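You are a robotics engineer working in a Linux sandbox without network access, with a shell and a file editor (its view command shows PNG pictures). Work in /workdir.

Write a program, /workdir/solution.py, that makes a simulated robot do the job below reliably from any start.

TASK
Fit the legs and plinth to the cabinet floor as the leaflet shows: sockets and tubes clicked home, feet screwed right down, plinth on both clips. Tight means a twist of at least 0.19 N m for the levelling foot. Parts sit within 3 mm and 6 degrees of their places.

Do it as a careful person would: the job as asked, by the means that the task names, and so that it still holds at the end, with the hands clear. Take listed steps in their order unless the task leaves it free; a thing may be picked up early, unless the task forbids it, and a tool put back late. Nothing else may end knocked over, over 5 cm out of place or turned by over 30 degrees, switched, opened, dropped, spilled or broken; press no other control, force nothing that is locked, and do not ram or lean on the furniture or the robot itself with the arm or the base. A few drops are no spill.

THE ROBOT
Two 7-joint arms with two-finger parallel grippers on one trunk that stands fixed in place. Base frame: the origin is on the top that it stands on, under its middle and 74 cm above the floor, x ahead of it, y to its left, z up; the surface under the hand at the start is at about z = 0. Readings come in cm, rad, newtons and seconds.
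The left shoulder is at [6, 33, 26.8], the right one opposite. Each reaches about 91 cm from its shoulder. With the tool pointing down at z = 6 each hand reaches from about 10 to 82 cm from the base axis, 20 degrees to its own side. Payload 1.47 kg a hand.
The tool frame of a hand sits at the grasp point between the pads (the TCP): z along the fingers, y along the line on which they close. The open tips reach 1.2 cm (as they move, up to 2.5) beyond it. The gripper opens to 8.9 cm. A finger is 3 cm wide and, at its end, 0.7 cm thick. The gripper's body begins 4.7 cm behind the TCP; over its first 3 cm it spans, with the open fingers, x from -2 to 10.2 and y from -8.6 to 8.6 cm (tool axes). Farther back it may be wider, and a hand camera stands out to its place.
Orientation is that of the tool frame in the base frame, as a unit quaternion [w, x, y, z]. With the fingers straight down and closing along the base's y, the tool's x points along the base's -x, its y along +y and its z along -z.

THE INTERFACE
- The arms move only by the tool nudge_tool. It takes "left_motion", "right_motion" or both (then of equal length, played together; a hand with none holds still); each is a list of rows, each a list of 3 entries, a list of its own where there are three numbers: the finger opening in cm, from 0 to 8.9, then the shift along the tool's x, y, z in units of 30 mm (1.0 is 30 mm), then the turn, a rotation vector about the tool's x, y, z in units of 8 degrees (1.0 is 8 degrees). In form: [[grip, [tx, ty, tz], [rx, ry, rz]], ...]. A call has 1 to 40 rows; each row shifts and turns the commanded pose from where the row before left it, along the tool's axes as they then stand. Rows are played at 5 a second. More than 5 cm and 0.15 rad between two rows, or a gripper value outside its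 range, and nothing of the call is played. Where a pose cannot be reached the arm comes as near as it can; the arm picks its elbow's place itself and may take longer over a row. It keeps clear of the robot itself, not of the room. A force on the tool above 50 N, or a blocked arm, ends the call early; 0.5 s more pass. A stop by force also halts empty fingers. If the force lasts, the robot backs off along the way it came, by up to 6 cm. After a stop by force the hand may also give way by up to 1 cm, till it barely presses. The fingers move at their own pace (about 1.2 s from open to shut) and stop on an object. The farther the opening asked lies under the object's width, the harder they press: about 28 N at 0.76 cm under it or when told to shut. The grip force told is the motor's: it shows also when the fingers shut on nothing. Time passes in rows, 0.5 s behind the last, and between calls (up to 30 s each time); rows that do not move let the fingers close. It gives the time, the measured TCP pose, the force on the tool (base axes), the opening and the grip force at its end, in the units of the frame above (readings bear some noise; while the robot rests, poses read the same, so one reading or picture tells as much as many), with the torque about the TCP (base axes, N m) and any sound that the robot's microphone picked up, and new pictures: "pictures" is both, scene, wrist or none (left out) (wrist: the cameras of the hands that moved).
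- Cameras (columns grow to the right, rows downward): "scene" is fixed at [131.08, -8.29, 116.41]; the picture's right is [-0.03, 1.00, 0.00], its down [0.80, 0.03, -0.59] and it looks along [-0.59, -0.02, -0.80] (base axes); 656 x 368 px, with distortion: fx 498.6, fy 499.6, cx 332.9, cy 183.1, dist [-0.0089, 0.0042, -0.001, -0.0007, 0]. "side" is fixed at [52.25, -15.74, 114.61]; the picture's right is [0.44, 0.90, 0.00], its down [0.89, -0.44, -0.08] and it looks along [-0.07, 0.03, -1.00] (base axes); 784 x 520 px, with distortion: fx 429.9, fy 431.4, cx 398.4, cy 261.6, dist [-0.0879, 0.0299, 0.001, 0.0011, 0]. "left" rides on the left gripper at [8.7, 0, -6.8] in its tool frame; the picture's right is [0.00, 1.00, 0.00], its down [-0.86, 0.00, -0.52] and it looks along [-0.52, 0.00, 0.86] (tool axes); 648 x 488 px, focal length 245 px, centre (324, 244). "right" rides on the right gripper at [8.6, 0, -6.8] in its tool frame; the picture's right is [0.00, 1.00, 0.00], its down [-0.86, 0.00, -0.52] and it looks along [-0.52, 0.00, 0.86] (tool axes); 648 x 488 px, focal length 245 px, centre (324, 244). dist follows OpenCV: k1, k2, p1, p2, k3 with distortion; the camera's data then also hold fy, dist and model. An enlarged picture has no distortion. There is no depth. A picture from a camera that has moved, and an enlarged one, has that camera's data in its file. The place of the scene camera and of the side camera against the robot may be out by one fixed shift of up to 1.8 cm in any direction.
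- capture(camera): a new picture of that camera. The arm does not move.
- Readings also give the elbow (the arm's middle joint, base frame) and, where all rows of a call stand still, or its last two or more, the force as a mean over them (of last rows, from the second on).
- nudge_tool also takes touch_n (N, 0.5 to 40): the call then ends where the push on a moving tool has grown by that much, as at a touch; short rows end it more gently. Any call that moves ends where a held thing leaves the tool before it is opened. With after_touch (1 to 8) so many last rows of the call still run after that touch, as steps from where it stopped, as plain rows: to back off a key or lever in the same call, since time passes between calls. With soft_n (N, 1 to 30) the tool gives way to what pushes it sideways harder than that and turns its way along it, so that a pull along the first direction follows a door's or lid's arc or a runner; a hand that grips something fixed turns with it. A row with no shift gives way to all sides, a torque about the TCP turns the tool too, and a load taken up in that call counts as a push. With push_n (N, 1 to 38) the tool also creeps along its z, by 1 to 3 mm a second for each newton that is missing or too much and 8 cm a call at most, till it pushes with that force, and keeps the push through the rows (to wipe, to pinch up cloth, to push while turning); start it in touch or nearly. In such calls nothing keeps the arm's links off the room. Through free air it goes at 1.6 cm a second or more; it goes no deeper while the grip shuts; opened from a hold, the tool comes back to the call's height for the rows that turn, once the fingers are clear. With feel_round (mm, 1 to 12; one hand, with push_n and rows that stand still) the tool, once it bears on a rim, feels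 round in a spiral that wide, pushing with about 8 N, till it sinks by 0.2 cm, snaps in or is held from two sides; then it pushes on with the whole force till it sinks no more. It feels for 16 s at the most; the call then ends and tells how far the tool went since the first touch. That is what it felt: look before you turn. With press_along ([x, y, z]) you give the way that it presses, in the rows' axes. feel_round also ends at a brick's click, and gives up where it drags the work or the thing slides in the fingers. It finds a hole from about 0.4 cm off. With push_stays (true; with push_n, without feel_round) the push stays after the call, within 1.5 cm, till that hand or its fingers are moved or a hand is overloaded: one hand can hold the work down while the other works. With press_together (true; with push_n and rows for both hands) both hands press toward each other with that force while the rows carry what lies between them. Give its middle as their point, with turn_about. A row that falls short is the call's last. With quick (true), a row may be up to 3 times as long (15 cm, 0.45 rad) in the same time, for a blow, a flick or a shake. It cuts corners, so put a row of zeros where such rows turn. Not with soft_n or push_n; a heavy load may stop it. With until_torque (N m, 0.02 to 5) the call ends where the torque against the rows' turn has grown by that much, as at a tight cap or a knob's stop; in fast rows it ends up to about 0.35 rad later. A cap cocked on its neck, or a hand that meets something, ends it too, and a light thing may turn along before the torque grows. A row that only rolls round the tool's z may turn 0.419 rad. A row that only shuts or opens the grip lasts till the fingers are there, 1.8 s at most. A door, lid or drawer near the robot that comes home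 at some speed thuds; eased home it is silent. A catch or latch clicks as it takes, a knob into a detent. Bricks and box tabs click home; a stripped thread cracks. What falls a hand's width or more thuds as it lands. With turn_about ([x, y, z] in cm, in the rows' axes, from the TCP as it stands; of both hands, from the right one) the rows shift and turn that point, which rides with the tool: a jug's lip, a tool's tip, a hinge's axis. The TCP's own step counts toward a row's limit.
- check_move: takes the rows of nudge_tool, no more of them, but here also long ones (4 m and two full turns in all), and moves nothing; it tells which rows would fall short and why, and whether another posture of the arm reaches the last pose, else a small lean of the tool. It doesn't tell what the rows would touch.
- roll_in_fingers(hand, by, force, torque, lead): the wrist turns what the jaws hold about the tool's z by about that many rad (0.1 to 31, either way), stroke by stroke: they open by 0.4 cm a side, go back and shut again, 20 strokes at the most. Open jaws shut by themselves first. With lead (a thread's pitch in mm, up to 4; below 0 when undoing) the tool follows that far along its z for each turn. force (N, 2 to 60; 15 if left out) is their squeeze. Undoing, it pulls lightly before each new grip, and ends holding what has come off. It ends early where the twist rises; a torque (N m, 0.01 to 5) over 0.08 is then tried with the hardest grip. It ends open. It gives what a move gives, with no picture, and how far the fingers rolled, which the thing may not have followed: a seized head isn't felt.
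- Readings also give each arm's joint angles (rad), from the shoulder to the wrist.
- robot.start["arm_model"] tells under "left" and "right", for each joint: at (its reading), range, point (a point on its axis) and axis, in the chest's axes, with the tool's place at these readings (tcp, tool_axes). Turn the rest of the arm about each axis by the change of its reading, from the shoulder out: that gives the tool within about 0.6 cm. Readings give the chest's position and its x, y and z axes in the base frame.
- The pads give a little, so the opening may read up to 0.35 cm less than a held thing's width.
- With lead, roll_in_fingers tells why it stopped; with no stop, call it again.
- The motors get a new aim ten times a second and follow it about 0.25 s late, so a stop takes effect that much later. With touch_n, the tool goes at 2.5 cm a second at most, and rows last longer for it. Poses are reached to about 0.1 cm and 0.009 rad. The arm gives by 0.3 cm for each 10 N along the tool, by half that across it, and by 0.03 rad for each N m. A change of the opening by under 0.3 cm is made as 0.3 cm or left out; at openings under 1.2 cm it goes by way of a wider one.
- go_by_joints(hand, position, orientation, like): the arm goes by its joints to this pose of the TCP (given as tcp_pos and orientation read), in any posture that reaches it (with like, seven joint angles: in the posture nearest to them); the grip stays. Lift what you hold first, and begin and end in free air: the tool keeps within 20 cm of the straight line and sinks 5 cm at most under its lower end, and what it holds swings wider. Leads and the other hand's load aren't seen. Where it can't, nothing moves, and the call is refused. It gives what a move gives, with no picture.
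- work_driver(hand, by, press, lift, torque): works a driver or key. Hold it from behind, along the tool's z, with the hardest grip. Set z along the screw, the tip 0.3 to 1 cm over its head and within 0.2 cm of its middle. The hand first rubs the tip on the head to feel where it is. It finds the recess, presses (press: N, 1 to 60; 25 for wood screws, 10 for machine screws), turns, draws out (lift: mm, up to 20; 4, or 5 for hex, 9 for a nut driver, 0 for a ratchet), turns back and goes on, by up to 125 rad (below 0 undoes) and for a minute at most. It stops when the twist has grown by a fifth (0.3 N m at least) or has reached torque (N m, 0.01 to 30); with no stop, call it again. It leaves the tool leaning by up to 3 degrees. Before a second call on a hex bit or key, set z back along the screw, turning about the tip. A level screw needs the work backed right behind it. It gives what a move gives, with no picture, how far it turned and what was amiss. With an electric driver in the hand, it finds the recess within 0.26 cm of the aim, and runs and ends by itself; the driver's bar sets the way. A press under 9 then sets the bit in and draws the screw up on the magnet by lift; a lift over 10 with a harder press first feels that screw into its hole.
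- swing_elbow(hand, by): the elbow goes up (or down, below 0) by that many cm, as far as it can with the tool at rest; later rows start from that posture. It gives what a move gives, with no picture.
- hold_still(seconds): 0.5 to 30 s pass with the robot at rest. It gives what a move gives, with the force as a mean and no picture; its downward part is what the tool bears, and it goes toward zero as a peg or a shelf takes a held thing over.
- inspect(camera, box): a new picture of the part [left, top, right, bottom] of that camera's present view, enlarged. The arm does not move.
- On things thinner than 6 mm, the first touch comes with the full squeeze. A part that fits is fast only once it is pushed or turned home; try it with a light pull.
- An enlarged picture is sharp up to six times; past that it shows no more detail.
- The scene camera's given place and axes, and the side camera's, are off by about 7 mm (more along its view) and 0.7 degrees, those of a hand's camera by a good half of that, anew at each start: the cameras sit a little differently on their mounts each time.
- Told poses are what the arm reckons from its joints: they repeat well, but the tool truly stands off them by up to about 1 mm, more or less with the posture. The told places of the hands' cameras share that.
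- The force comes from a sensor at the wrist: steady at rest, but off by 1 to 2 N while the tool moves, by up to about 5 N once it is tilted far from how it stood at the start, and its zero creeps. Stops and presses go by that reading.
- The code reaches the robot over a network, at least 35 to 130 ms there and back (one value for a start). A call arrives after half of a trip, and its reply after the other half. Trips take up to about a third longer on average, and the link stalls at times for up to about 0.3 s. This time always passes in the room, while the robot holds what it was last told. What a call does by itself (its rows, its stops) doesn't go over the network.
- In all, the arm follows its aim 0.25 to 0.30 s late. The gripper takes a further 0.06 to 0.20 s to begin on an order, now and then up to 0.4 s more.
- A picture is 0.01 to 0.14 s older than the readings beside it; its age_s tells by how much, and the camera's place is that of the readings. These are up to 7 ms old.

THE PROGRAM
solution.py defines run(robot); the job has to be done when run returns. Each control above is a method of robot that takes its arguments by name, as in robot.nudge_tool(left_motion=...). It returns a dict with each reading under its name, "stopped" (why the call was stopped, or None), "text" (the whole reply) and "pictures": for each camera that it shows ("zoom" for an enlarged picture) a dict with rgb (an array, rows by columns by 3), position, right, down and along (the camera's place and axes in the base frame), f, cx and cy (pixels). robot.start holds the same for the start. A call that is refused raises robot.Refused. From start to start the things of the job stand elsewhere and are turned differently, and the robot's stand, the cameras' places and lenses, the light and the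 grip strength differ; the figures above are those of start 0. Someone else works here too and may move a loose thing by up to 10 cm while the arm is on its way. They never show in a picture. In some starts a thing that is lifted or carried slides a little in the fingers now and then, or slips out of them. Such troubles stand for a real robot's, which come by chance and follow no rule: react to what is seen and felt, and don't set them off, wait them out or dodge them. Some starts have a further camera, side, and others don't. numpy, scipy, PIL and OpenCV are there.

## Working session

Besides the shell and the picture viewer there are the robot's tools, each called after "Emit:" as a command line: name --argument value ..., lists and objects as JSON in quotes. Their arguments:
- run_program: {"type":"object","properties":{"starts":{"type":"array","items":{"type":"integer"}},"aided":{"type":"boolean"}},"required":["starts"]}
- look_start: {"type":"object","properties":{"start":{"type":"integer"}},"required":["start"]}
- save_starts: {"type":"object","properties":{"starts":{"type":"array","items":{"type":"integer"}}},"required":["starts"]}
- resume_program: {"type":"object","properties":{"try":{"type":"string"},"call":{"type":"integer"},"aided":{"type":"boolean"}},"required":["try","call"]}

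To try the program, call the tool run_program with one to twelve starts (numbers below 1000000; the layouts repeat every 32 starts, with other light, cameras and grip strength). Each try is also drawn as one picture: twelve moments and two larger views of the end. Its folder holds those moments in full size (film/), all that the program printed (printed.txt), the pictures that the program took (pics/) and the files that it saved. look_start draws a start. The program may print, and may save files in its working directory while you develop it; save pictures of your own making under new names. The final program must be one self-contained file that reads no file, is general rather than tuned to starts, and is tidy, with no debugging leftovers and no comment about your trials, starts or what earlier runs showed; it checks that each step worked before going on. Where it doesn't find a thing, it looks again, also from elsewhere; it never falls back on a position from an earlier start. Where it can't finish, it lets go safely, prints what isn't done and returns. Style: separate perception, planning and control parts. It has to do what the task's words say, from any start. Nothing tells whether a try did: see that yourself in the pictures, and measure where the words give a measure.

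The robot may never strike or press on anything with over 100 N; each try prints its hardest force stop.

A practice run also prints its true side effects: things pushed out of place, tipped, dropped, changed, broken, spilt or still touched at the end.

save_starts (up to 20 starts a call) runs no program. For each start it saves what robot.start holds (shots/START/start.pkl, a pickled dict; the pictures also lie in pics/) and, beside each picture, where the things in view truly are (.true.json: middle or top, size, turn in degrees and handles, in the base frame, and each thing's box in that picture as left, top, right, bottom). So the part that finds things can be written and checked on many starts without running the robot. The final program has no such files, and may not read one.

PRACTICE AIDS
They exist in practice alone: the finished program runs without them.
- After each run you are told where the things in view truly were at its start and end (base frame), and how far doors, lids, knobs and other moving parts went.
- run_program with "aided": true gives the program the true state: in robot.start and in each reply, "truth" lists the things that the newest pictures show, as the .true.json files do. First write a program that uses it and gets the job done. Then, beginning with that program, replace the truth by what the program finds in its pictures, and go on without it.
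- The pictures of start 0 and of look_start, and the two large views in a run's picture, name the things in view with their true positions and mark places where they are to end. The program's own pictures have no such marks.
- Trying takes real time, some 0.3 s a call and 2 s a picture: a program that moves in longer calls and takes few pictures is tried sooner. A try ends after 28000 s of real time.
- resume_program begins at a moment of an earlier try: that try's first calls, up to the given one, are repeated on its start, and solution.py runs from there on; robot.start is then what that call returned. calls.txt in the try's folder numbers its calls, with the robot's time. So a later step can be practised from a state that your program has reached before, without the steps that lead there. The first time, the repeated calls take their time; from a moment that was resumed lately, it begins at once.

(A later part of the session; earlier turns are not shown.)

```bash
cd /workdir && cat show.py | head -50; python3 show.py 2 640 027_start6:f49 027_start15:f40,f39 027_start6:f20
```

```text
exec(open('/workdir/dev.py').read())
# show.py cols size run:1,2,f3,v7 ...
ims=[]; size=int(sys.argv[2])
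for a in sys.argv[3:]:
    d,l=a.split(':'); L=Log(d)
    for i in l.split(','):
        im=draw(L.view(int(i[1:])),[],mask=False) if i[0]=='v' else L.tile(int(i.lstrip('f')),size,i[0]=='f'); k=size/max(im.shape); ims.append(cv2.resize(im,None,fx=k,fy=k,interpolation=cv2.INTER_AREA))
mont(ims,'/workdir/tmp/m.png',int(sys.argv[1]),1)
```

View /workdir/tmp/m.png

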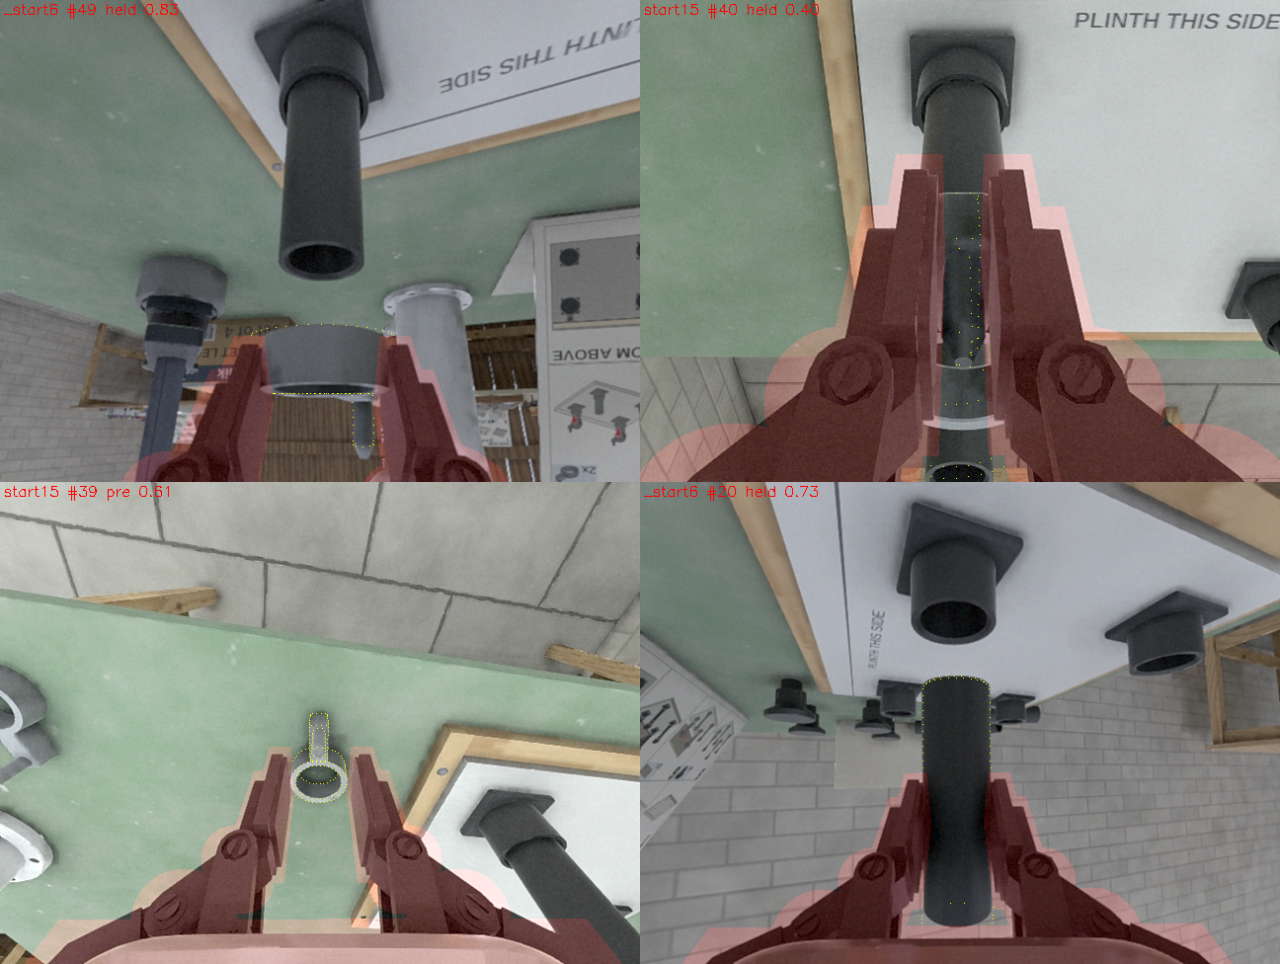

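```bash
cd /workdir && cat src/p1_base.py
```

```text
"""Fit four legs and a plinth to a cabinet floor with a two-armed robot.

The file has four parts: the shapes of the things, perception, planning and control.
Lengths are in cm, angles in rad; a pose is a 4 x 4 matrix in the base frame.
"""
import itertools
from contextlib import suppress
from dataclasses import dataclass, field
from functools import cached_property, lru_cache

import cv2
import numpy as np
from scipy import ndimage
from scipy.optimize import least_squares
from scipy.sparse.csgraph import dijkstra
from scipy.spatial.transform import Rotation

# ======================================================================================
# Geometry and the shapes of the things
# ======================================================================================

X, Y, Z = np.eye(3)
HANDS = ("left", "right")
rad = np.radians


class Setback(Exception):
    """A step did not work out; the message says what was seen or felt."""


class Refusal(Setback):
    """A move cannot be made, though nothing was touched."""


class DeadEnd(Setback):
    """Trying again will not help."""


def unit(v):
    return v / (np.linalg.norm(v, axis=-1, keepdims=True) + 1e-12)


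def pose(position=(0, 0, 0), rotation=np.eye(3)):
    position, rotation = np.asarray(position, float), np.asarray(rotation, float)
    T = np.zeros(np.broadcast_shapes(position.shape[:-1], rotation.shape[:-2]) + (4, 4))
    T[..., :3, :3], T[..., :3, 3], T[..., 3, 3] = rotation, position, 1
    return T


def turn(axis, angle):
    """The pose (or poses, for many angles) that turns about an axis through the origin."""
    angle = np.asarray(angle, float)[..., None, None]
    K = np.cross(np.eye(3), axis)
    return pose(rotation=np.eye(3) + np.sin(angle) * K + (1 - np.cos(angle)) * (K @ K))


def inverse(T):
    Rt = np.swapaxes(T[..., :3, :3], -1, -2)
    return pose(-(Rt @ T[..., :3, 3:])[..., 0], Rt)


def apply(T, points):
    points = np.asarray(points, float)
    if points.ndim == 1:
        return T[..., :3, :3] @ points + T[..., :3, 3]
    return points @ np.swapaxes(T[..., :3, :3], -1, -2) + T[..., None, :3, 3]


def raised(T, height):
    return pose(np.multiply.outer(height, Z)) @ T


def rotation_between(A, B):
    """The rotation vector from pose A to pose B, in A's axes."""
    return Rotation.from_matrix(A[:3, :3].T @ B[:3, :3]).as_rotvec()


def distance(A, B):
    return np.linalg.norm(A[..., :3, 3] - B[..., :3, 3], axis=-1)


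def lean(T):
    """The angle between a pose's z axis and the upright."""
    return np.arccos(np.clip(T[..., 2, 2], -1, 1))


def heading(T):
    return np.arctan2(T[..., 1, 0], T[..., 0, 0])


DOWN = turn(Y, np.pi)


def grid(xs, ys, zs):
    return np.stack(np.meshgrid(xs, ys, zs), axis=-1).reshape(-1, 3).astype(float)


def spaced(low, high, spacing):
    """The middles of equal steps from low to high, each at most `spacing` long."""
    count = int(abs(high - low) / spacing) + 1
    return low + (np.arange(count) + 0.5) * (high - low) / count


@dataclass(frozen=True)
class Prism:
    """An upright box or, if round, an upright cylinder, perhaps with a bore of the given radius."""
    x: tuple
    y: tuple
    z: tuple
    round: bool = False
    bore: float = 0.0
    chamfer: float = 0.0    # by how much the bore widens at its top
    taper: float = 0.0      # by how much the outside narrows at its bottom

    @cached_property
    def centre(self):
        return np.mean([self.x, self.y, self.z], axis=1)

    @cached_property
    def half(self):
        return np.ptp([self.x, self.y, self.z], axis=1) / 2

    @cached_property
    def vertices(self):
        if self.round:
            return np.vstack([self.rim(self.half[0] / 3)[0] + z * Z for z in self.z])
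        return grid(self.x, self.y, self.z)

    @lru_cache(maxsize=None)
    def rim(self, spacing, inset=0.0):
        """Points round the outline at z = 0, and the outline's direction at each."""
        half = np.maximum(self.half - inset, 0.01) * (1, 1, 0)
        if self.round:
            frames = turn(Z, spaced(0, 2 * np.pi, min(spacing / half[0], 2)))
            points, along = frames[:, :3, 0] * half[0], frames[:, :3, 1]
        else:
            sides = [(step * way + side * half * (1 - way), way) for way in (X, Y) for side in (-1, 1)
                     for step in spaced(-half @ way, half @ way, spacing)]
            points, along = np.swapaxes(sides, 0, 1)
        return points + self.centre * (1, 1, 0), along

    def surface(self, spacing, inset=0.0):
        """Points on the side walls, about `spacing` apart."""
        reach = max(self.half[2] - max(inset, 0), 0)
        heights = self.centre[2] + np.linspace(-reach, reach, int(2 * reach / spacing + 1.7))
        return np.vstack([self.rim(spacing, inset)[0] + z * Z for z in heights])

    def edges(self, eye, spacing):
        """Points on the edges as seen from the eye, hidden ones too, and their directions."""
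        (low, high), wall = self.z, self.half[0] - self.bore
        rims = [(0, low + self.taper), (0, high)] + [(self.taper, low)] * bool(self.taper)
        if self.bore:
            rims += [(wall, low), (wall, high - self.chamfer)] + [(wall - self.chamfer, high)] * bool(self.chamfer)
        lines = [(self.rim(spacing, inset)[0] + z * Z, self.rim(spacing, inset)[1]) for inset, z in rims]
        corners = grid(self.x, self.y, [0])
        if self.round:
            sight = (eye - self.centre) * (1, 1, 0)
            aside = np.arccos(min(self.half[0] / np.linalg.norm(sight), 1))
            corners = self.centre * (1, 1, 0) + apply(turn(Z, [-aside, aside]), unit(sight) * self.half[0])
        upright = (corners[:, None] + np.outer(spaced(*self.z, spacing), Z)).reshape(-1, 3)
        return [np.vstack(column) for column in zip(*lines, (upright, 0 * upright + Z))]

    def depth(self, points, hollow=False):
        """Signed distance of points from the surface; the bore counts only if `hollow`."""
        x, y, z = np.moveaxis(np.abs(points - self.centre), -1, 0)
        if self.round:
            radius = np.sqrt(x * x + y * y)
            side = radius - self.half[0]
            if self.taper:
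                side += np.clip(self.z[0] + self.taper - points[..., 2], 0, self.taper)
            if hollow and self.bore:
                widening = np.clip(points[..., 2] - self.z[1] + self.chamfer, 0, self.chamfer)
                side = np.maximum(side, self.bore + widening - radius)
        else:
            side = corner_distance(x - self.half[0], y - self.half[1])
        return corner_distance(side, z - self.half[2])


def corner_distance(a, b):
    return np.where((a > 0) & (b > 0), np.sqrt(a * a + b * b), np.maximum(a, b))


def cylinder(radius, low, high, at=(0, 0), **finish):
    return Prism(*((middle - radius, middle + radius) for middle in at), (low, high), True, **finish)


def block(length, width, low, high):
    return Prism((-length / 2, length / 2), (-width / 2, width / 2), (low, high))


@dataclass(frozen=True)
class Hold:
    """A pinch across one piece of a thing, aimed at a point on that piece's axis."""
    piece: int
    height: float           # of the point
    depth: float            # from the point to the fingertips
    aside: float = 0.0      # from the point to the middle of the pads, along the tool's x
    pitches: tuple = (-180, 180)    # how far the tool may lean from the axis, in degrees


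UPRIGHT = (0, 0)


@dataclass(frozen=True, eq=False)
class Shape:
    """A kind of thing. Its z axis is upright once it is fitted, with z = 0 at its lowest point."""
    name: str
    pieces: tuple
    colour: str = ""
    holds: tuple = ()
    symmetry: int = 1           # equal turns about z; 0 for a round thing
    rests: tuple = (UPRIGHT,)   # how it can lie: leaning about x, after a turn about its z, in degrees
    tips: tuple = ()            # leans from which it tips over to a more upright rest
    band: tuple = (0.3, 11)     # the heights at which it stands out from the table

    @cached_property
    def vertices(self):
        return np.vstack([p.vertices for p in self.pieces])

    @cached_property
    def centre(self):
        return (self.vertices.min(axis=0) + self.vertices.max(axis=0)) / 2

    @cached_property
    def reach(self):
        return np.linalg.norm(self.vertices - self.centre, axis=1).max()

    @cached_property
    def skin(self):
        corners = [p.vertices for p in self.pieces if not p.round]
        return np.vstack(corners + [p.surface(max(1.2, self.reach / 7)) for p in self.pieces])

    def depth(self, points, hollow=False):
        """Signed distance of points (in the shape's own frame) from its surface."""
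        return np.min([piece.depth(points, hollow) for piece in self.pieces], axis=0)

    def lying(self, rest):
        """The pose in which it lies on the table in that way, its middle over the origin."""
        T = turn(X, rad(rest[0])) @ turn(Z, rad(rest[1])) @ pose(-self.centre)
        return raised(T, -apply(T, self.vertices)[:, 2].min())


@dataclass(eq=False)
class Thing:
    shape: Shape
    pose: np.ndarray

    @property
    def centre(self):
        return apply(self.pose, self.shape.centre)

    @property
    def corners(self):
        return apply(self.pose, self.shape.vertices)

    @property
    def top(self):
        """The middle of its highest face."""
        return self.corners[self.corners[:, 2] > self.corners[:, 2].max() - 0.3].mean(axis=0)

    def depth(self, points, hollow=False):
        return self.shape.depth(apply(inverse(self.pose), points), hollow)


PANEL_TOP = 1.8
STATIONS = np.array([(10, 6), (-10, 6), (10, -9), (-10, -9)], float)    # the first two face the plinth
PEGS = np.array([(1.4, 1.4), (-1.4, 1.4), (-1.4, -1.4), (1.4, -1.4)])
HOLES = np.c_[(STATIONS[:, None] + PEGS).reshape(-1, 2), np.full(16, PANEL_TOP)]
HOLE_RADIUS = 0.43
RACK_FLOOR = 0.4
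PIN_OUT, EYE_OUT = 4.25, 1.89     # from the leg's axis to the clip's pin, and on to the plinth's middle

SOCKET = Shape(
    "socket", (cylinder(2.04, 1.5, 4.1, bore=1.62, chamfer=0.18), block(4.95, 4.95, 0.95, 1.5),
               *(cylinder(0.4, 0, 0.95, tuple(at)) for at in PEGS)),
    "dark", (Hold(0, 3.1, 1.3), Hold(0, 3.5, 0.9), Hold(0, 3.7, 0.5), Hold(0, 3.1, 0.6, 0.8, (30, 90)), Hold(1, 1.2, 0.8)),
    symmetry=4, rests=(UPRIGHT, (100, 0), (180, 0)))
TUBE = Shape(
    "tube", (cylinder(1.555, 0, 10.4, bore=1.21, chamfer=0.155, taper=0.14),),
    "dark", tuple(Hold(0, height, depth) for depth in (1.4, 0.6, 0.3, -0.2) for height in (6, 7.3, 8.6, 4.4, 3, 1.6)),
    symmetry=0, rests=(UPRIGHT, (90, 0)))
CLIP = Shape(
    "clip", (cylinder(2.07, 0, 1.57, bore=1.66), Prism((-0.58, 0.58), (1.9, 4.82), (0, 1.5)),
             cylinder(0.4, 1.5, 3.45, (0, PIN_OUT))),
    "grey", (*(Hold(1, 1.0, depth, aside) for depth in (0.8, 0.4) for aside in (-0.8, 0.8)),
             Hold(0, 1.3, 0.55), Hold(0, 0.8, 0.3, pitches=(60, 120)), Hold(0, 0.8, 0.3, pitches=(-120, -60)),
             Hold(0, 0.9, 0.45, 0.8, (20, 120)), Hold(0, 0.9, 0.45, -0.8, (-120, -20))),
    rests=(UPRIGHT, (160, 0), (90, 108), (90, -108)), tips=((35, 0), (50, 0), (45, 108), (45, -108)))
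BY_THE_PIN = Hold(2, 2.6, 0.5, 0.8), Hold(2, 2.6, 0.1, 0.8)
FOOT = Shape(
    "foot", (cylinder(2.79, 4.3, 4.9), cylinder(1.68, 1.54, 4.3), cylinder(1.12, 0, 1.54)),
    "dark", (Hold(0, 4.6, 1.2), Hold(0, 4.6, 0.6), Hold(1, 2.3, 0.6)),
    symmetry=0, rests=(UPRIGHT, (68, 0), (180, 0)), tips=((90, 0),))
PLINTH = Shape(
    "plinth", (block(29.8, 1.6, 0, 14.2), *(cylinder(0.85, 5, 6, (x, -EYE_OUT), bore=0.47) for x in (-10, 10))),
    "white", (Hold(0, 10.1, 2.0), Hold(0, 11.8, 1.8, pitches=(-30, 30))), band=(13.2, 14.2))
SMALL = (SOCKET, TUBE, CLIP, FOOT)
RACK = Shape("rack", tuple(Prism((4.5 * side, 7.5 * side), (-2.4, 2.4), (0, 2.5)) for side in (-1, 1)))
PANEL = Shape("panel", (block(30, 27, 0, PANEL_TOP), block(33.4, 30.4, 0, 1.4)))
LEAFLET = Shape("leaflet", (Prism((-21, 21), (0, 1), (0, 30)), Prism((-20.6, 20.6), (1, 6), (12, 26))),
                "any", rests=((-30, 0),), band=(0.3, 5))
MAST = Shape("mast", (cylinder(6.5, 0, 14), Prism((-30, 4), (-4.5, 4.5), (0, 110))))
BEHIND = Shape("things behind the mast", (Prism((-50, -5), (-25, 0), (0, 20)),))
COLUMN = Shape("column", (cylinder(6.6, 0, 18.5),))

HOLE_GROUP = Shape("holes", tuple(cylinder(HOLE_RADIUS, -0.01, 0, tuple(at)) for at in PEGS))
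LEGS = Shape("legs", tuple(cylinder(*size, tuple(at)) for at in STATIONS for size in ((1.555, 6.6, 12.8), (2.79, 15.7, 16.3))))

# In the panel's frame: the part of the table that is searched, and what lies beyond its far end.
BENCH = (-66, -26), (62, 62)
BEYOND = Shape("room", (Prism((-90, -62), (-70, 70), (0, 100)),))
UNSEEN = Shape("unseen things", (Prism((30, 120), (-90, 90), (0, 27)),))


@dataclass(frozen=True)
class Seat:
    """Heights of a part's lowest point as it is fitted."""
    mouth: float    # where it begins to enter
    rest: float     # how far it sinks without force
    home: float
    lead: float = 3.0   # how far above the mouth it is lined up

    @property
    def stroke(self):
        return self.mouth + self.lead - self.rest


SEATS = {SOCKET: Seat(1.8, 1.0, 0.9), TUBE: Seat(5.0, 2.5, 2.4), CLIP: Seat(12.8, 5.3, 5.0),
         FOOT: Seat(12.8, 12.3, 11.4), PLINTH: Seat(3.8, 1.8, 1.8, lead=0.6)}      # in the leaflet's order
THREAD_PITCH = 0.3
TIGHT = 0.28        # N m

FULL_OPEN = 8.9


def tip_reach(gap):
    """How far the fingertips reach beyond the TCP: the fingers swing on parallel links."""
    return np.sqrt(5.5 ** 2 - (3.55 - (FULL_OPEN - gap) / 2) ** 2) - 3.0


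@lru_cache(maxsize=None)
def finger_pieces(gap):
    tip, pieces = tip_reach(gap), []
    for side in (-1, 1):
        face, pad, back = side * (gap / 2 + np.array([0, 0.7, 1.35]))
        pieces += [Prism((-1.5, 1.5), (face, pad), (tip - 4.1, tip)),
                   Prism((-0.8, 0.8), (pad, back), (tip - 4.3, tip - 0.85))]
    return pieces


def knuckle_balls(gap):
    tip = tip_reach(gap)
    links = [(-0.7, 1.2, -4.7, 1.0), (0.7, 1.2, -4.7, 1.0), (0, 2.4, -6.1, 1.35), (0, 3.3, -7.8, 1.3)]
    return np.array([(x, side * (gap / 2 + y), tip + z, r) for side in (-1, 1) for x, y, z, r in links])


PALM = Prism((-2.5, 2.5), (-5.2, 5.2), (-9, -4.7))

# Balls (x, y, z, radius) that wrap the robot with some room to spare.
PALM_BALLS = np.array(
    [(x, y, -5.9, 1.3) for x in (-1.2, 1.2) for y in (-4.2, -2.1, 0, 2.1, 4.2)]
    + [(0, y, -8.2, 3.0) for y in (-2.8, 0, 2.8)]
    + [(0, -1.8, -12, 3.7), (0, 1.8, -12, 3.7), (0, 0, -16.5, 5.0), (-4, 0, -10, 2.8),
       (4.6, 0, -11.6, 1.8), (6.8, 0, -10, 1.8), (9.3, 0, -8, 2.9)])
UPPER_ARM_BALLS = np.array([(0, 0, 0, 6.5), (0, 7, 0, 5.4), (0, 7, 5, 5.4), (0, 7, 10, 5.4),
                            (0, 0, 8, 5.8), (0, 0, 11, 5.8), (0, 0, 15, 5.9), (0, 0, 20, 5.9)])
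FOREARM_BALLS = np.array([(0, -6.5, 0, 5.8), (0, 2.5, 0, 5.8), (-7, -6.5, 4, 5.8),
                          (-7.75, 0, 6, 6), (-7.75, 0, 14, 5.6), (-7.75, 0, 22, 5.8), (-7.75, -5, 27, 4.5)])
WRIST_BALLS = np.array([(0, -5, 0, 5.8), (0, 3.5, 0, 5.8), (-7.6, 0, -3, 6), (-7.6, 0, 3, 5.3)])


def as_balls(points):
    return np.c_[points, np.zeros(len(points))]


@lru_cache(maxsize=None)
def hand_balls(gap):
    points = np.vstack([(*p.vertices, *p.surface(1.3)) for p in finger_pieces(gap)])
    return np.vstack([as_balls(points), knuckle_balls(gap), PALM_BALLS])


def carry(T, balls):
    """Balls given in the frame T (or a stack of frames), in the base frame."""
    centres = apply(T, balls[:, :3])
    return np.concatenate([centres, np.broadcast_to(balls[:, 3:], centres.shape[:-1] + (1,))], axis=-1)
```

```bash
cd /workdir && cat src/p2b.py; cat src/p2a.py | sed -n 1,100p
```

```text
def hidden_by(thing, points, eye, margin):
    """Which points the thing, grown by the margin, hides from the eye."""
    rays, reach = unit(eye - points), thing.shape.reach + max(margin, 0)
    along = np.einsum("ij,ij->i", thing.centre - points, rays)
    aside = np.linalg.norm(points + along[:, None] * rays - thing.centre, axis=1)
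    first, last = np.maximum(along - reach, 0.12), np.minimum(along + reach, np.linalg.norm(eye - points, axis=1))
    near = np.flatnonzero((aside < reach) & (first < last))
    steps = np.linspace(first[near], last[near], int(14 + 2 * reach)).T
    hidden = np.zeros(len(points), bool)
    if len(near):
        hidden[near] = thing.depth(points[near, None] + steps[..., None] * rays[near, None], True).min(axis=1) < margin
    return hidden


def visible_edges(thing, view, others):
    """Points on the thing's edges that the view shows, and the edges' directions."""
    eye, spacing = view.pose[:3, 3], 0.2 + thing.shape.reach / 40
    edges = [piece.edges(apply(inverse(thing.pose), eye), min(spacing, 0.3 * piece.half.max()))
             for piece in thing.shape.pieces]
    points, along = (np.vstack(column) for column in zip(*edges))
    points, along = apply(thing.pose, points), along @ thing.pose[:3, :3].T
    seen = np.flatnonzero(view.shows(points))
    for cover, margin in [(thing, -0.02)] + [(other, 0.1) for other in others]:
        seen = seen[~hidden_by(cover, points[seen], eye, margin)]
    return points[seen], along[seen]


STEPS = 16      # samples to each side of an edge


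def edge_profiles(thing, view, others, freedoms, reach):
    """For each visible edge point: the contrast across the edge within `reach`, in STEPS steps to
    each side, and by how many steps each freedom shifts the edge."""
    points, along = visible_edges(thing, view, others)
    if not len(points):
        return np.zeros((0, 2 * STEPS + 1)), np.zeros((0, len(freedoms)))
    pixels, depths = view.project(points)
    tangents = unit(view.project(points + 0.01 * along)[0] - pixels)
    normals = tangents[:, ::-1] * (1, -1)
    step = np.maximum(reach * view.focal / depths / STEPS, 0.25)[:, None]
    line = pixels[:, None] + (np.arange(-STEPS, STEPS + 1) * step)[..., None] * normals[:, None]
    across, beside = (np.maximum(step, 1) * normals)[:, None], (1.5 * np.maximum(step, 1) * tangents)[:, None]
    outer, inner = (sum(sample(view.features, line + side * across + k * beside) for k in (-1, 0, 1)) / 3
                    for side in (1, -1))
    change = (outer - inner) * (1, 1.5, 0.7)
    change[..., 0] /= 0.25 + (outer[..., 0] + inner[..., 0]) / 2
    contrast = np.linalg.norm(change, axis=2)
    contrast *= (sample(view.open_sight, line + 3 * across) * sample(view.open_sight, line - 3 * across)) > 0.99
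    moved = points + 0.01 * (freedoms[:, None, :3] + np.cross(freedoms[:, None, 3:], points - thing.centre))
    return contrast, (100 * (view.project(moved)[0] - pixels) * normals / step).sum(axis=2).T


def best_step(merit, shifts, spread, rng):
    """Search at random, ever more narrowly, for the move that puts most edges on contrast."""
    best, rows = np.zeros(shifts.shape[1]), np.arange(len(merit))
    padded = np.pad(merit, ((0, 0), (1, 1)), constant_values=np.median(merit))
    for narrowing in (1, 0.45, 0.2, 0.08):
        tries = np.vstack([best, best + narrowing * spread * rng.uniform(-1, 1, (60 * len(best), len(best)))])
        columns = np.clip(np.round(tries @ shifts.T).astype(int) + STEPS + 1, 0, 2 * STEPS + 2)
        best = tries[np.argmax(padded[rows, columns].sum(axis=1))]
    return best


def ridges(contrast):
    """Where each profile of contrast has a peak, and the peak's place to a fraction of a step."""
    left, middle, right = contrast[:, :-2], contrast[:, 1:-1], contrast[:, 2:]
    peak = (middle > left) & (middle >= right) & (left > 0) & (right > 0) & (middle > 0.06)
    peak &= middle > 0.6 * ndimage.maximum_filter1d(contrast, STEPS // 2 + 1)[:, 1:-1]
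    places = np.arange(1 - STEPS, STEPS) + (right - left) / np.maximum(4 * middle - 2 * left - 2 * right, 1e-6)
    return np.where(peak, places, 1e3)


def fit_edges(thing, views, others, freedoms, reach):
    """Move the thing by up to about `reach` so that its edges lie on those in the views.

    A freedom is a shift and a turn about the thing's middle (six numbers). Gives the moved thing
    and the share of its edges that were found.
    """
    rng, found = np.random.default_rng(0), 0.0
    for span in [reach * share for share in (1, 0.7, 0.4) if reach * share > 0.25] + [0.25, 0.2]:
        profiles = [edge_profiles(thing, view, others, freedoms, span) for view in views]
        if sum(len(contrast) for contrast, _ in profiles) < 30:
            return thing, 0.0
        contrast, shifts = (np.vstack(column) for column in zip(*profiles))
        few = slice(None, None, len(contrast) // 400 + 1)
        move = best_step(contrast[few] / (contrast[few] + 0.2), shifts[few], 0.8 * span, rng)
        places, damping = ridges(contrast), np.eye(len(move)) * (STEPS / span) ** 2
        move = np.linalg.solve(shifts.T @ shifts + 0.3 * damping, shifts.T @ shifts @ move)     # drop what no edge shows
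        for _ in range(4):
            apart = places - (shifts @ move)[:, None]
            miss = apart[np.arange(len(apart)), np.abs(apart).argmin(axis=1)]
            weighted = shifts.T * np.exp(-(miss / 3) ** 2)
            move += np.linalg.solve(weighted @ shifts + damping, weighted @ miss)
        twist = move @ freedoms
        spin = Rotation.from_rotvec(twist[3:]).as_matrix()
        thing = Thing(thing.shape, pose(thing.centre + twist[:3], spin) @ pose(-thing.centre) @ thing.pose)
        found = np.mean(np.abs(miss) < 4)
    return thing, found


def freedoms_of(shape, shifts, turns=()):
    """Shifts along and turns about these axes, the turns scaled to move the shape's ends by about 1 cm."""
    return np.array([np.r_[axis, 0, 0, 0] for axis in shifts] + [np.r_[0, 0, 0, axis / shape.reach] for axis in turns])


def fit_resting(thing, views, others, reach):
    """Fit a thing that can only slide and turn on its support."""
    spins_unseen = thing.shape.symmetry == 0 and abs(thing.pose[2, 2]) > 0.99
    return fit_edges(thing, views, others, freedoms_of(thing.shape, (X, Y), () if spins_unseen else (Z,)), reach)


def fit_held(thing, tool, views, others):
    """Fit a thing that may have slid or turned between the fingers; small differences are put down to noise."""
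    def best(guesses, reach):
        fits = [fit_edges(Thing(shape, guess), views, others, freedoms, reach) for guess in guesses]
        return max(fits, key=lambda fit: fit[1])

    shape, axes, pinch, seen = thing.shape, tool[:3, :3].T, tool @ pose(1.2 * Z), thing
    steady = fit_edges(thing, views, others, freedoms_of(shape, 0.2 * axes), 0.2)[1]
    turns = [axes[1]] + [thing.pose[:3, 2]] * (shape is SOCKET)
    freedoms = freedoms_of(shape, axes * [[1], [0.3], [1]], turns)
    if shape is PLINTH:
        seen = best(raised(seen.pose, np.arange(0, -5, -1.5)), 1.2)[0]
        seen = best(seen.pose @ pose(np.outer(np.arange(-10, 11, 2), X)), 1.2)[0]
    seen = best(pinch @ turn(Y, rad([0, 7, -7, 15, -15, 25, -25])) @ inverse(pinch) @ seen.pose, 1.2)[0]
    in_depth = pose(np.outer([0, -0.3, 0.3, -0.6, 0.6], unit(seen.centre - views[0].pose[:3, 3])))
    seen, share = best([thing.pose, *in_depth @ seen.pose], 0.4)
    moved = np.linalg.norm(seen.corners - thing.corners, axis=1).max()
    print("   found steady %.2f free %.2f moved %.2f" % (steady, share, moved), ((seen.centre - thing.centre) @ axes.T).round(2))  #DBG
    return (seen, share) if moved > 0.22 + shape.reach / 90 and share > steady + 0.1 else (thing, steady)


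def fit_seated(thing, views, others):
    """Fit a part in its seat. A clip may have turned on its tube: the turn that explains most edges is taken."""
    def support(fit):
        return (fit[1] - 0.3) * sum(len(visible_edges(fit[0], view, others)[0]) for view in views)

    turns = rad([0, 12, -12, 25, -25, 40, -40, 60, -60] if thing.shape is CLIP else [0])
    return max((fit_resting(Thing(thing.shape, guess), views, others, 0.6) for guess in thing.pose @ turn(Z, turns)),
               key=support)


def tell_ends(tube, views, others):
    """A tube clicks in only with its tapered end. Gives its pose as it is and end for end, and how well each fits."""
    ways = [tube.pose, tube.pose @ pose(2 * TUBE.centre) @ turn(X, np.pi)]
    return ways, np.array([[fit_resting(Thing(TUBE, way), [view], others, 0.4)[1] for way in ways] for view in views])


# ======================================================================================
# Perception
# ======================================================================================

@dataclass
class Camera:
    """What has been learnt about a hand's camera."""
    told: np.ndarray                                                # its told pose in the tool frame
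    error: np.ndarray = field(default_factory=pose)                 # from the told pose to the true one
    white: np.ndarray = field(default_factory=lambda: np.full(3, 210.0))


class View:
    """A picture from a hand's camera, with the place it was taken from."""

    def __init__(self, picture, camera, gap, arms):
        self.rgb, self.focal = picture["rgb"], picture["f"]
        self.middle = np.array([picture["cx"], picture["cy"]]) - 0.5
        self.told = pose(picture["position"], np.array([picture[k] for k in ("right", "down", "along")]).T)
        self.camera, self.gap, self.arms = camera, gap, arms
        self.size = np.array(self.rgb.shape[1::-1])
        self.is_wide = self.size[0] > 2 * self.focal

    @property
    def pose(self):
        return self.told @ self.camera.error

    def project(self, points):
        """Pixels and depths of points."""
        local = apply(inverse(self.pose), points)
        depth = np.maximum(local[..., 2], 0.5)
        return local[..., :2] / depth[..., None] * self.focal + self.middle, depth

    def on_level(self, pixels, height):
        """The points at the given height that these pixels show."""
        T = self.pose
        rays = np.c_[(pixels - self.middle) / self.focal, np.ones(len(pixels))] @ T[:3, :3].T
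        return T[:3, 3] + rays * (height - T[2, 3]) / np.minimum(rays[:, 2:], -1e-3)

    def colour_at(self, points):
        colours = sample(self.rgb.astype(np.float32), self.project(points)[0][None], np.nan)[0]
        return np.nanmedian(colours, axis=0) if np.isfinite(colours).any() else np.full(3, np.nan)

    @cached_property
    def features(self):
        """Brightness, greenness and blueness, the last two freed of shade and colour cast."""
        rgb = cv2.GaussianBlur(np.divide(self.rgb, self.camera.white, dtype=np.float32), (0, 0), 0.7)
        red, green, blue = np.moveaxis(np.log(cv2.GaussianBlur(rgb, (0, 0), 0.6) + 0.04), -1, 0)
        return np.dstack([rgb.mean(axis=2), green - (red + blue) / 2, blue - red])

    @cached_property
    def likeness(self):
        """For each colour of thing, how much each pixel looks like it, in percent."""
        light, green, blue = np.moveaxis(self.features, -1, 0)
        thing = ramp(green, 0.14, 0.07)
        shades = {"any": 1, "dark": ramp(light, 0.48, 0.38), "white": ramp(light, 0.72, 0.9),
                  "grey": ramp(light, 0.25, 0.38) * ramp(blue, -0.12, -0.04)}
        return {colour: (100 * thing * shade).astype(np.uint8) for colour, shade in shades.items()}

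    @cached_property
    def open_sight(self):
        """1 at the pixels that the robot itself does not cover."""
        sight = np.ones(self.rgb.shape[:2], np.float32)
        tool = self.told @ inverse(self.camera.told)
        for piece in (*finger_pieces(self.gap), PALM):
            corners = piece.vertices + 0.15 * np.sign(piece.vertices - piece.centre)
            blank_hull(sight, self.project(apply(tool, corners))[0])
        balls = np.vstack([carry(tool, knuckle_balls(self.gap)), self.arms])
        pixels, depths = self.project(balls[:, :3])
        for pixel, depth, radius in zip(pixels, depths, np.maximum(balls[:, 3], 1)):
            if depth > radius:
                cv2.circle(sight, tuple(pixel.astype(int).tolist()), int(1.15 * self.focal * radius / depth), 0, -1)
        return sight

    def shows(self, points):
        return sample(self.open_sight, self.project(points)[0][None])[0] > 0.99

    @cached_property
    def dots(self):
        """The pixels at the middles of hole-sized dark dots on a bright ground."""
        grey = cv2.GaussianBlur(self.rgb.mean(axis=2), (0, 0), 0.7)
        width = int(4 * HOLE_RADIUS * self.focal / self.pose[2, 3]) | 1
        ground = cv2.morphologyEx(grey, cv2.MORPH_CLOSE, np.ones((width, width)))
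        ink = 1 - grey / (ground + 1)
        labels, found = ndimage.label((ink > 0.22) & (ground > 0.6 * np.percentile(grey, 99)))[0], []
        for number, box in enumerate(ndimage.find_objects(labels), 1):
            rows, columns = np.nonzero(labels[box] == number)
            if len(rows) > 4:
                spots = self.on_level(np.c_[columns + box[1].start, rows + box[0].start], PANEL_TOP)
                radii = 2 * np.sqrt(np.abs(np.linalg.eigvalsh(np.cov(spots[:, :2].T))))
                if np.all(np.abs(radii / HOLE_RADIUS - 1.05) < 0.45) and radii[1] < 1.45 * radii[0]:
                    weights = np.minimum(ink[box][rows, columns], 0.4) - 0.22
                    found.append(self.project(np.average(spots, axis=0, weights=weights))[0])
        return np.reshape(found, (-1, 2))


def sample(image, pixels, outside=0.0):
    """Interpolated values of an image at a two-dimensional array of pixels."""
```

```bash
cd /workdir && cat src/p4a.py; cat src/p2c.py; cat dev.py
```

```text
# ======================================================================================
# Control
# ======================================================================================

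STILL = [0.0, 0.0, 0.0]
PARKING = {"left": pose([28, 52, 36]) @ turn(Z, rad(220)) @ DOWN, "right": pose([38, -42, 38]) @ turn(Z, rad(165)) @ DOWN}


class Arm:
    """One arm with its gripper and camera. `readings` is shared with the other arm."""

    def __init__(self, robot, hand, readings):
        self.robot, self.hand, self.readings = robot, hand, readings
        self.kinematics = Kinematics(readings["arm_model"][hand], np.array(readings["chest position"]))
        self.parked = self.kinematics.solve(PARKING[hand][None])[0][0]
        self.first_view = View(readings["pictures"][hand], None, self.gap, None)
        self.camera = Camera(inverse(self.tool) @ self.first_view.told)
        self.asked_gap, self.clicks = FULL_OPEN, 0
        self.barred = []        # postures that the arm could not get to
        self.load, self.held, self.width = None, None, 0.0     # the thing held, its pose in the tool frame, its width

    @property
    def tool(self):
        quaternion = np.roll(self.readings[f"{self.hand}_orientation"], -1)
        return pose(self.readings[f"{self.hand}_tcp_pos"], Rotation.from_quat(quaternion).as_matrix())

    @property
    def joints(self):
        return np.array(self.readings[f"{self.hand}_joint angles"])

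    @property
    def gap(self):
        return round(float(np.clip(self.readings[f"{self.hand}_finger_gap"], 0, FULL_OPEN)), 1)

    def outline(self):
        """The balls round the hand and what it holds, in the tool frame."""
        load = [as_balls(apply(self.held, self.load.shape.skin))] if self.load else []
        return np.vstack(load + [hand_balls(self.gap)])

    def body(self, joints):
        """The balls round the whole arm in a posture."""
        hand = np.vstack([(0, -4, 0, 3), (0, 4, 0, 3), knuckle_balls(FULL_OPEN), PALM_BALLS[-10:]])
        return np.vstack([*self.kinematics.balls(joints), carry(self.kinematics.frames(joints)[-1], hand)])

    def call(self, control, **arguments):
        try:
            reply = getattr(self.robot, control)(**arguments)
        except self.robot.Refused as refusal:
            DBG.say('   > REFUSED', control, refusal)  #DBG
            raise Refusal(f"the robot refused {control}: {refusal}") from refusal
        self.readings.update(reply)
        self.clicks += reply["text"].count("snap")
        DBG.call(self, control, arguments, reply)  #DBG
        if self.load:
            self.load.pose = self.tool @ self.held
            if self.gap < self.width - 0.55:
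                name, self.load = self.load.shape.name, None
                raise Setback(f"the {name} has left the fingers")
        return reply

    def play(self, rows, **options):
        return self.call("nudge_tool", **{f"{self.hand}_motion": rows}, **options)

    def is_at(self, goal, within):
        return distance(self.tool, goal) < within and np.linalg.norm(rotation_between(self.tool, goal)) < within / 5

    def rows_to(self, goal, step):
        """Rows of at most `step` cm that lead straight to a tool pose."""
        shift, spin = apply(inverse(self.tool), goal[:3, 3]), rotation_between(self.tool, goal)
        count = min(int(max(np.linalg.norm(shift) / step, np.linalg.norm(spin) / 0.1)) + 1, 40)
        return [[self.asked_gap, (Rotation.from_rotvec(-spin * n / count).apply(shift) / count / 3).tolist(),
                 (np.degrees(spin) / count / 8).tolist()] for n in range(count)]

    def move(self, goal, step=2.0, touch=None):
        """Go straight to a tool pose. With `touch`, stop at that force and tell whether it was met."""
        for _ in range(3):
            stopped = self.play(self.rows_to(goal, step), **({"touch_n": touch} if touch else {}))["stopped"]
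            if "left the tool" in (stopped or ""):      # the fingers still hold it, or only came off a rim
                self.wait(0.5)
                stopped = None
            if stopped and touch:
                return True
            if self.is_at(goal, 0.6):
                return False
            if stopped:
                raise Setback(f"the {self.hand} hand fell short of its goal ({stopped})")
        raise Refusal(f"the {self.hand} hand cannot get to its goal")

    def settle(self, goal):
        """Go straight to a tool pose, and correct what the arm falls short of it."""
        for _ in range(3):
            if not self.is_at(goal, 0.04):
                self.move(goal)

    def swing(self, joints, splits=5):
        """Go to a posture by the joints. A swing that the robot refuses is made in halves, a short one straight."""
        goal = self.kinematics.frames(joints)[-1]
        try:
            reply = self.call("go_by_joints", hand=self.hand, position=goal[:3, 3].tolist(), like=joints.tolist(),
                              orientation=np.roll(Rotation.from_matrix(goal[:3, :3]).as_quat(), 1).tolist())
        except Refusal:
            if np.abs(joints - self.joints).max() < 0.25:
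                return self.move(goal)
            if not splits:
                raise
            self.swing((self.joints + joints) / 2, splits - 1)
            return self.swing(joints, splits - 1)
        if not self.is_at(goal, 1.0):
            self.wait(1.0)
            if not (splits and "left the tool" in (reply["stopped"] or "")):
                raise Setback(f"the {self.hand} arm stopped on its way ({reply['stopped']})")
            self.swing(joints, splits - 1)

    def wait(self, seconds):
        self.call("hold_still", seconds=seconds)

    def set_gap(self, gap):
        gap = float(min(gap, FULL_OPEN))
        if abs(gap - self.asked_gap) > 0.05:
            detour = [gap + (0.7 if gap < 5 else -0.7)] if abs(gap - self.asked_gap) < 0.35 else []
            self.asked_gap = gap
            self.play([[opening, STILL, STILL] for opening in detour + [gap]])

    def grasp(self, thing, held, width):
        self.set_gap(max(width - 1.0, 0) if width > 2.5 else 0)
        if not -0.5 < self.gap - width < 0.25:
            raise Setback(f"the fingers shut to {self.gap} cm on the {thing.shape.name}")
        self.load, self.held, self.width = thing, held, width

    def release(self):
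        self.load = None
        self.set_gap(self.width + 0.8)

    def push(self, force, **options):
        """Push straight down with this force; gives the robot's report."""
        down = (-self.tool[2, :3]).tolist()
        return self.play([[self.asked_gap, STILL, STILL]] * 12, push_n=force, press_along=down, **options)["text"]

    def roll(self, angle, **options):
        count = int(abs(angle) / 0.4) + 1
        return self.play([[self.asked_gap, STILL, [0.0, 0.0, float(np.degrees(angle)) / count / 8]]] * count, **options)

    def look(self, other, points=None):
        """A view from the hand's camera, enlarged round the points if some are given."""
        if points is None:
            picture = self.call("capture", camera=self.hand)["pictures"][self.hand]
        else:
            lens, local = self.first_view, apply(inverse(self.tool @ self.camera.told @ self.camera.error), points)
            pixels = local[:, :2] / np.maximum(local[:, 2:], 1) * lens.focal + lens.middle
            box = np.r_[np.clip(pixels.min(axis=0) - 25, 0, lens.size - 60), np.clip(pixels.max(axis=0) + 25, 60, lens.size)]
            picture = self.call("inspect", camera=self.hand, box=box.astype(int).tolist())["pictures"]["zoom"]
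        arms = np.vstack([other.body(other.joints), self.kinematics.balls(self.joints)[0]])
        return DBG.view(View(picture, self.camera, self.gap, arms), self, picture)  #DBG
        return View(picture, self.camera, self.gap, arms)


CELL, LAYER = 0.33, 0.5     # the grain of the survey's maps, across and upward


@lru_cache(maxsize=None)
def marks(shape, rest):
    """Points just inside and just outside a shape that lies at the origin."""
    thing, rng, off = Thing(shape, shape.lying(rest)), np.random.default_rng(0), 0.5 + shape.reach / 25
    corners = apply(thing.pose, shape.vertices)
    low, high = corners.min(axis=0) - 2 * off, corners.max(axis=0) + 2 * off
    points = rng.uniform((*low[:2], shape.band[0]), (*high[:2], min(shape.band[1], high[2] - 2 * off)), (60000, 3))
    depth = thing.depth(points, hollow=shape is CLIP)
    outside = points[(depth > off) & (depth < 2 * off)][:600]
    beside = ~hidden_by(thing, outside, 1e3 * Z, 0.3) & ~hidden_by(thing, outside, -1e3 * Z, 0.3)
    return points[(depth < -0.15) & (depth > -off)][:90], outside[beside][:90]


def has_gone(thing, view, others):
    """Whether the view shows bare table where the thing should be."""
    points = apply(thing.pose @ inverse(thing.shape.lying(UPRIGHT)), marks(thing.shape, UPRIGHT)[0])
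    points = points[view.shows(points)]
    for other in others:
        points = points[~hidden_by(other, points, view.pose[:3, 3], 0.2)]
    return len(points) > 40 and sample(view.likeness["any"], view.project(points)[0][None]).mean() < 55


def overlap(a, b):
    """How deep two things reach into each other; below 0 if they are apart."""
    if np.linalg.norm(a.centre - b.centre) > a.shape.reach + b.shape.reach + 2:
        return -2.0
    return -min(p.depth(apply(q.pose, np.vstack([q.shape.skin, q.shape.centre]))).min() for p, q in ((a, b), (b, a)))


class Survey:
    """What several views together show of a rectangle of the table, given in some frame."""

    def __init__(self, views, frame, low, high):
        self.views, self.frame = views, frame @ pose([*low, 0])
        self.size = tuple((np.subtract(high, low) / CELL).astype(int).tolist())
        self.covers, self.layers = [], {}

    def allow_for(self, things):
        """Note things that hide what is behind them."""
        self.covers, self.layers = list(things), {}

    def layer(self, colour, number):
        """A map of how well the views agree that there is something of this colour at one height."""
        if (colour, number) not in self.layers:
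            height, votes, weights = number * LAYER, 0.25, 0.5
            columns, rows = np.meshgrid(*(CELL * np.arange(n, dtype=np.float32) for n in self.size), sparse=True)
            for view in self.views:
                T, eye = inverse(view.pose) @ self.frame, apply(inverse(self.frame), view.pose[:3, 3]).tolist()
                lens = np.c_[view.focal * np.eye(3, 2), [*view.middle, 1]]
                warp = lens @ np.c_[CELL * T[:3, :2], apply(T, height * Z)]
                like, weight = (cv2.warpPerspective(image, warp, self.size, flags=cv2.WARP_INVERSE_MAP | cv2.INTER_LINEAR)
                                for image in (view.likeness[colour], view.open_sight))
                for thing in self.covers:
                    corners = apply(inverse(self.frame) @ thing.pose, thing.shape.vertices)
                    if corners[:, 2].max() > height:
                        stretch = (eye[2] - height) / np.clip(eye[2] - corners[:, 2:], 2, eye[2] - height)
                        blank_hull(weight, (eye + (corners - eye) * stretch)[:, :2] / CELL)
                far = ((columns - eye[0]) ** 2 + (rows - eye[1]) ** 2 + eye[2] ** 2) / 45 ** 2
                weight /= np.maximum(far * far, 1)
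                votes, weights = votes + weight * like / 100, weights + weight
            self.layers[colour, number] = (votes / weights) ** 3
        return self.layers[colour, number]

    def mean_at(self, colour, points, beyond):
        """A map of the mean agreement at these offsets from each cell; off the map it is `beyond`."""
        total = np.zeros(self.size[::-1], np.float32)
        for x, y, number in np.round(points / (CELL, CELL, LAYER)).astype(int):
            to, source = ((slice(max(b, 0), min(b, 0) or None), slice(max(a, 0), min(a, 0) or None))
                          for a, b in ((-x, -y), (x, y)))
            total[to] += self.layer(colour, number)[source] - beyond
        return total / len(points) + beyond

    def candidates(self, shape, rest, floor):
        """The places where the shape may lie with this lean, the likeliest first."""
        inside, outside = marks(shape, rest)
        full_turn = 2 * np.pi / (1 if rest[0] % 180 else shape.symmetry or np.inf)
        spins = raised(turn(Z, spaced(0, full_turn, 0.8 / shape.reach + 0.02)), floor)
        best, best_spin = np.zeros(self.size[::-1], np.float32), np.zeros(self.size[::-1], int)
        for number, spin in enumerate(spins):
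            score = (self.mean_at(shape.colour, apply(spin, inside), 0)
                     - self.mean_at(shape.colour, apply(spin, outside), 1))
            best_spin[score > best] = number
            best = np.maximum(best, score)
        peaks = np.argwhere((best == ndimage.maximum_filter(best, 9)) & (best > 0.2))
        for y, x in sorted(peaks, key=lambda cell: -best[tuple(cell)]):
            yield Thing(shape, self.frame @ pose([x * CELL, y * CELL, 0]) @ spins[best_spin[y, x]] @ shape.lying(rest))

    def refine(self, thing, others):
        """Fit the thing to the nearest views; gives it and the share of its edges found."""
        middle = thing.centre[None]
        views = sorted((view for view in self.views if view.shows(middle)[0]),
                       key=lambda view: np.linalg.norm(view.pose[:3, 3] - middle)
                       + 50 * any(hidden_by(cover, middle, view.pose[:3, 3], 0)[0] for cover in self.covers))
        return fit_resting(thing, views[:6], others, 0.3 + thing.shape.reach / 14)

    def find(self, wanted, known, floors=(0.0,)):
        """As many of the wanted shapes (a list with repeats) as the views show among the known things."""
        def is_free(thing, things):
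            return all(overlap(thing, other) < 0.5 for other in things)

        guesses = []
        for shape in dict.fromkeys(wanted):
            for rest, floor in itertools.product(shape.rests, [*floors] + [RACK_FLOOR] * (shape is PLINTH)):
                free = (thing for thing in self.candidates(shape, rest, floor) if is_free(thing, known))
                guesses += itertools.islice(free, 6 + len(wanted))
        guesses += [Thing(PLINTH, thing.pose @ turn(Z, np.pi)) for thing in guesses if thing.shape is PLINTH]
        guesses, missing, found = [self.refine(thing, known) for thing in guesses], list(wanted), []
        for thing, share in sorted(guesses, key=lambda guess: -guess[1]):
            if share > 0.35 and thing.shape in missing and is_free(thing, known + found):
                thing, share = self.refine(thing, known + found)
                print("   found", thing.shape.name, thing.centre.round(1), round(np.degrees(lean(thing.pose))), round(share, 2)) if share < 0.7 else 0  #DBG
                if share > 0.5:
                    found.append(thing)
                    missing.remove(thing.shape)
        return found
import pickle,sys,time,glob,json,numpy as np,cv2
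sys.path.insert(0,"/workdir")
from mont import mont
import st
for f in sorted(glob.glob('/workdir/src/p[1-4]*.py')): exec(compile(open(f).read(),f,'exec'))
np.set_printoptions(precision=2,suppress=True,linewidth=170)
def toolof(r,h): return pose(r[h+'_tcp_pos'],Rotation.from_quat(np.roll(r[h+'_orientation'],-1)).as_matrix())
def campose(P): return pose(P['position'],np.array([P['right'],P['down'],P['along']]).T)
def survey_log(s):
    S=st.start(s); K={h:Kinematics(S['arm_model'][h],np.array(S['chest position'])) for h in HANDS}
    cams={h:Camera(inverse(toolof(S,h))@campose(S['pictures'][h])) for h in HANDS}
    V=[]
    for h,tag,P,r in pickle.load(open(f'/workdir/runs/008_start{s}/log.pkl','rb')):
        o=HANDS[1-HANDS.index(h)]
        arms=np.vstack([*K[o].balls(r[o+'_joint angles']),carry(toolof(r,o),hand_balls(8.9)),K[h].balls(r[h+'_joint angles'])[0]])
        v=View(P,cams[h],r[h+'_finger_gap'],arms); v.hand,v.tag,v.r=h,tag,r; V.append(v)
    return cams,V,K
def calibrated(s):
    cams,V,K=survey_log(s); P={}
    for h in HANDS: P[h]=calibrate(cams[h],[v for v in V if v.hand==h],rad(135))
    return cams,V,K,P
NAMES={'leg socket':SOCKET,'leg tube':TUBE,'plinth clip':CLIP,'levelling foot':FOOT,'plinth board':PLINTH,'cabinet floor panel':PANEL}
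def oldview(f,h):
    P,last,tr=pickle.load(open('/workdir/runs/'+f+'.pkl','rb')); P['rgb']=cv2.imread('/workdir/runs/'+f+'.png')[:,:,::-1].copy()
    c=np.load('/workdir/tmp/cal0_%s.npy'%h[0]); cam=Camera(inverse(toolof(last,h))@campose(P),pose(c[:3],Rotation.from_rotvec(c[3:6]).as_matrix()),np.array([205,208,215.]))
    v=View(P,cam,last[h+'_finger_gap'],np.zeros((0,4))); v.truth,v.r=tr,last; return v
def draw(v,things,crop=None,size=500,others=(),mask=True):
    im=v.rgb[:,:,::-1].copy(); im=255*(im/255)**.7
    if mask: im[...,2]+=40*(1-v.open_sight)
    o,k=np.zeros(2),1.
    if crop is not None:
        uv=v.project(apply(crop.pose,crop.shape.vertices))[0]; c=(uv.min(0)+uv.max(0))/2; w=np.ptp(uv,axis=0).max()*1.3; k=size/w; o=c-w/2
        im=cv2.warpAffine(im,np.array([[k,0,-k*o[0]],[0,k,-k*o[1]]]),(size,size),flags=cv2.INTER_CUBIC)
    im=np.clip(im,0,255).astype(np.uint8)
    for t in things:
        p=visible_edges(t,v,[x for x in others if x is not t])[0]
        if len(p):
            for u in (v.project(p)[0]-o)*k: cv2.circle(im,tuple(np.round(u*16).astype(int).tolist()),16 if crop is not None else 0,(0,255,255),-1,cv2.LINE_AA if crop is not None else 8,4)
    return im
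def true_thing(t):
    sh=NAMES[t['name']]; c=t['centre']
    if sh is TUBE and t['tilt']>45: return Thing(sh,pose([c[0],c[1],0])@turn(Z,rad(t['yaw']+90))@sh.lying((90,0)))
    return Thing(sh,pose([c[0],c[1],t['foot_top_z'][0]])@turn(Z,rad(t['yaw']))@sh.lying((0,0)))
def truths(T): return [true_thing(t) for t in T if t['name'] in NAMES]
def centred(v,T,sh): return min([t for t in T if t.shape is sh],key=lambda t:np.linalg.norm(v.project(t.centre)[0]-v.size/2))
import io,contextlib,re
def run_truth(d):
    return None
SH={x.name:x for x in list(globals().values()) if isinstance(x,Shape)}
class Log:
    def __init__(s,d):
        s.d=pickle.load(open(glob.glob(f'/workdir/runs/{d}/dbg.pkl')[0],'rb')); s.cams={h:Camera(**{k:c[k] for k in('told','error','white')}) for h,c in s.d['end']['cams'].items()}; s.fits=s.d['fits']; s.name=d
    def view(s,i):
        e=s.d['views'][i]; v=View(dict(e['P'],rgb=cv2.imdecode(e['jpg'],1)),s.cams[e['hand']],e['gap'],e['arms']); v.tool,v.truth,v.hand,v.call=e['tool'],e['truth'],e['hand'],e['call']; return v
    def fit(s,i):
        f=s.fits[i]; U=lambda p:Thing(SH[p[0]],p[1]); return s.view(f['view']),U(f['a']),U(f['b']),[U(o) for o in f['others']]
    def tile(s,i,size=400,full=False):
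        v,a,b,O=s.fit(i); im=draw(v,[b],None if full else b,size,[o for o in O if o.shape in SEATS]); cv2.putText(im,'%s #%d %s %.2f'%(s.name[-7:],i,s.fits[i]['tag'],s.fits[i]['share']),(3,14),0,.5,(0,0,255),1); return im
```

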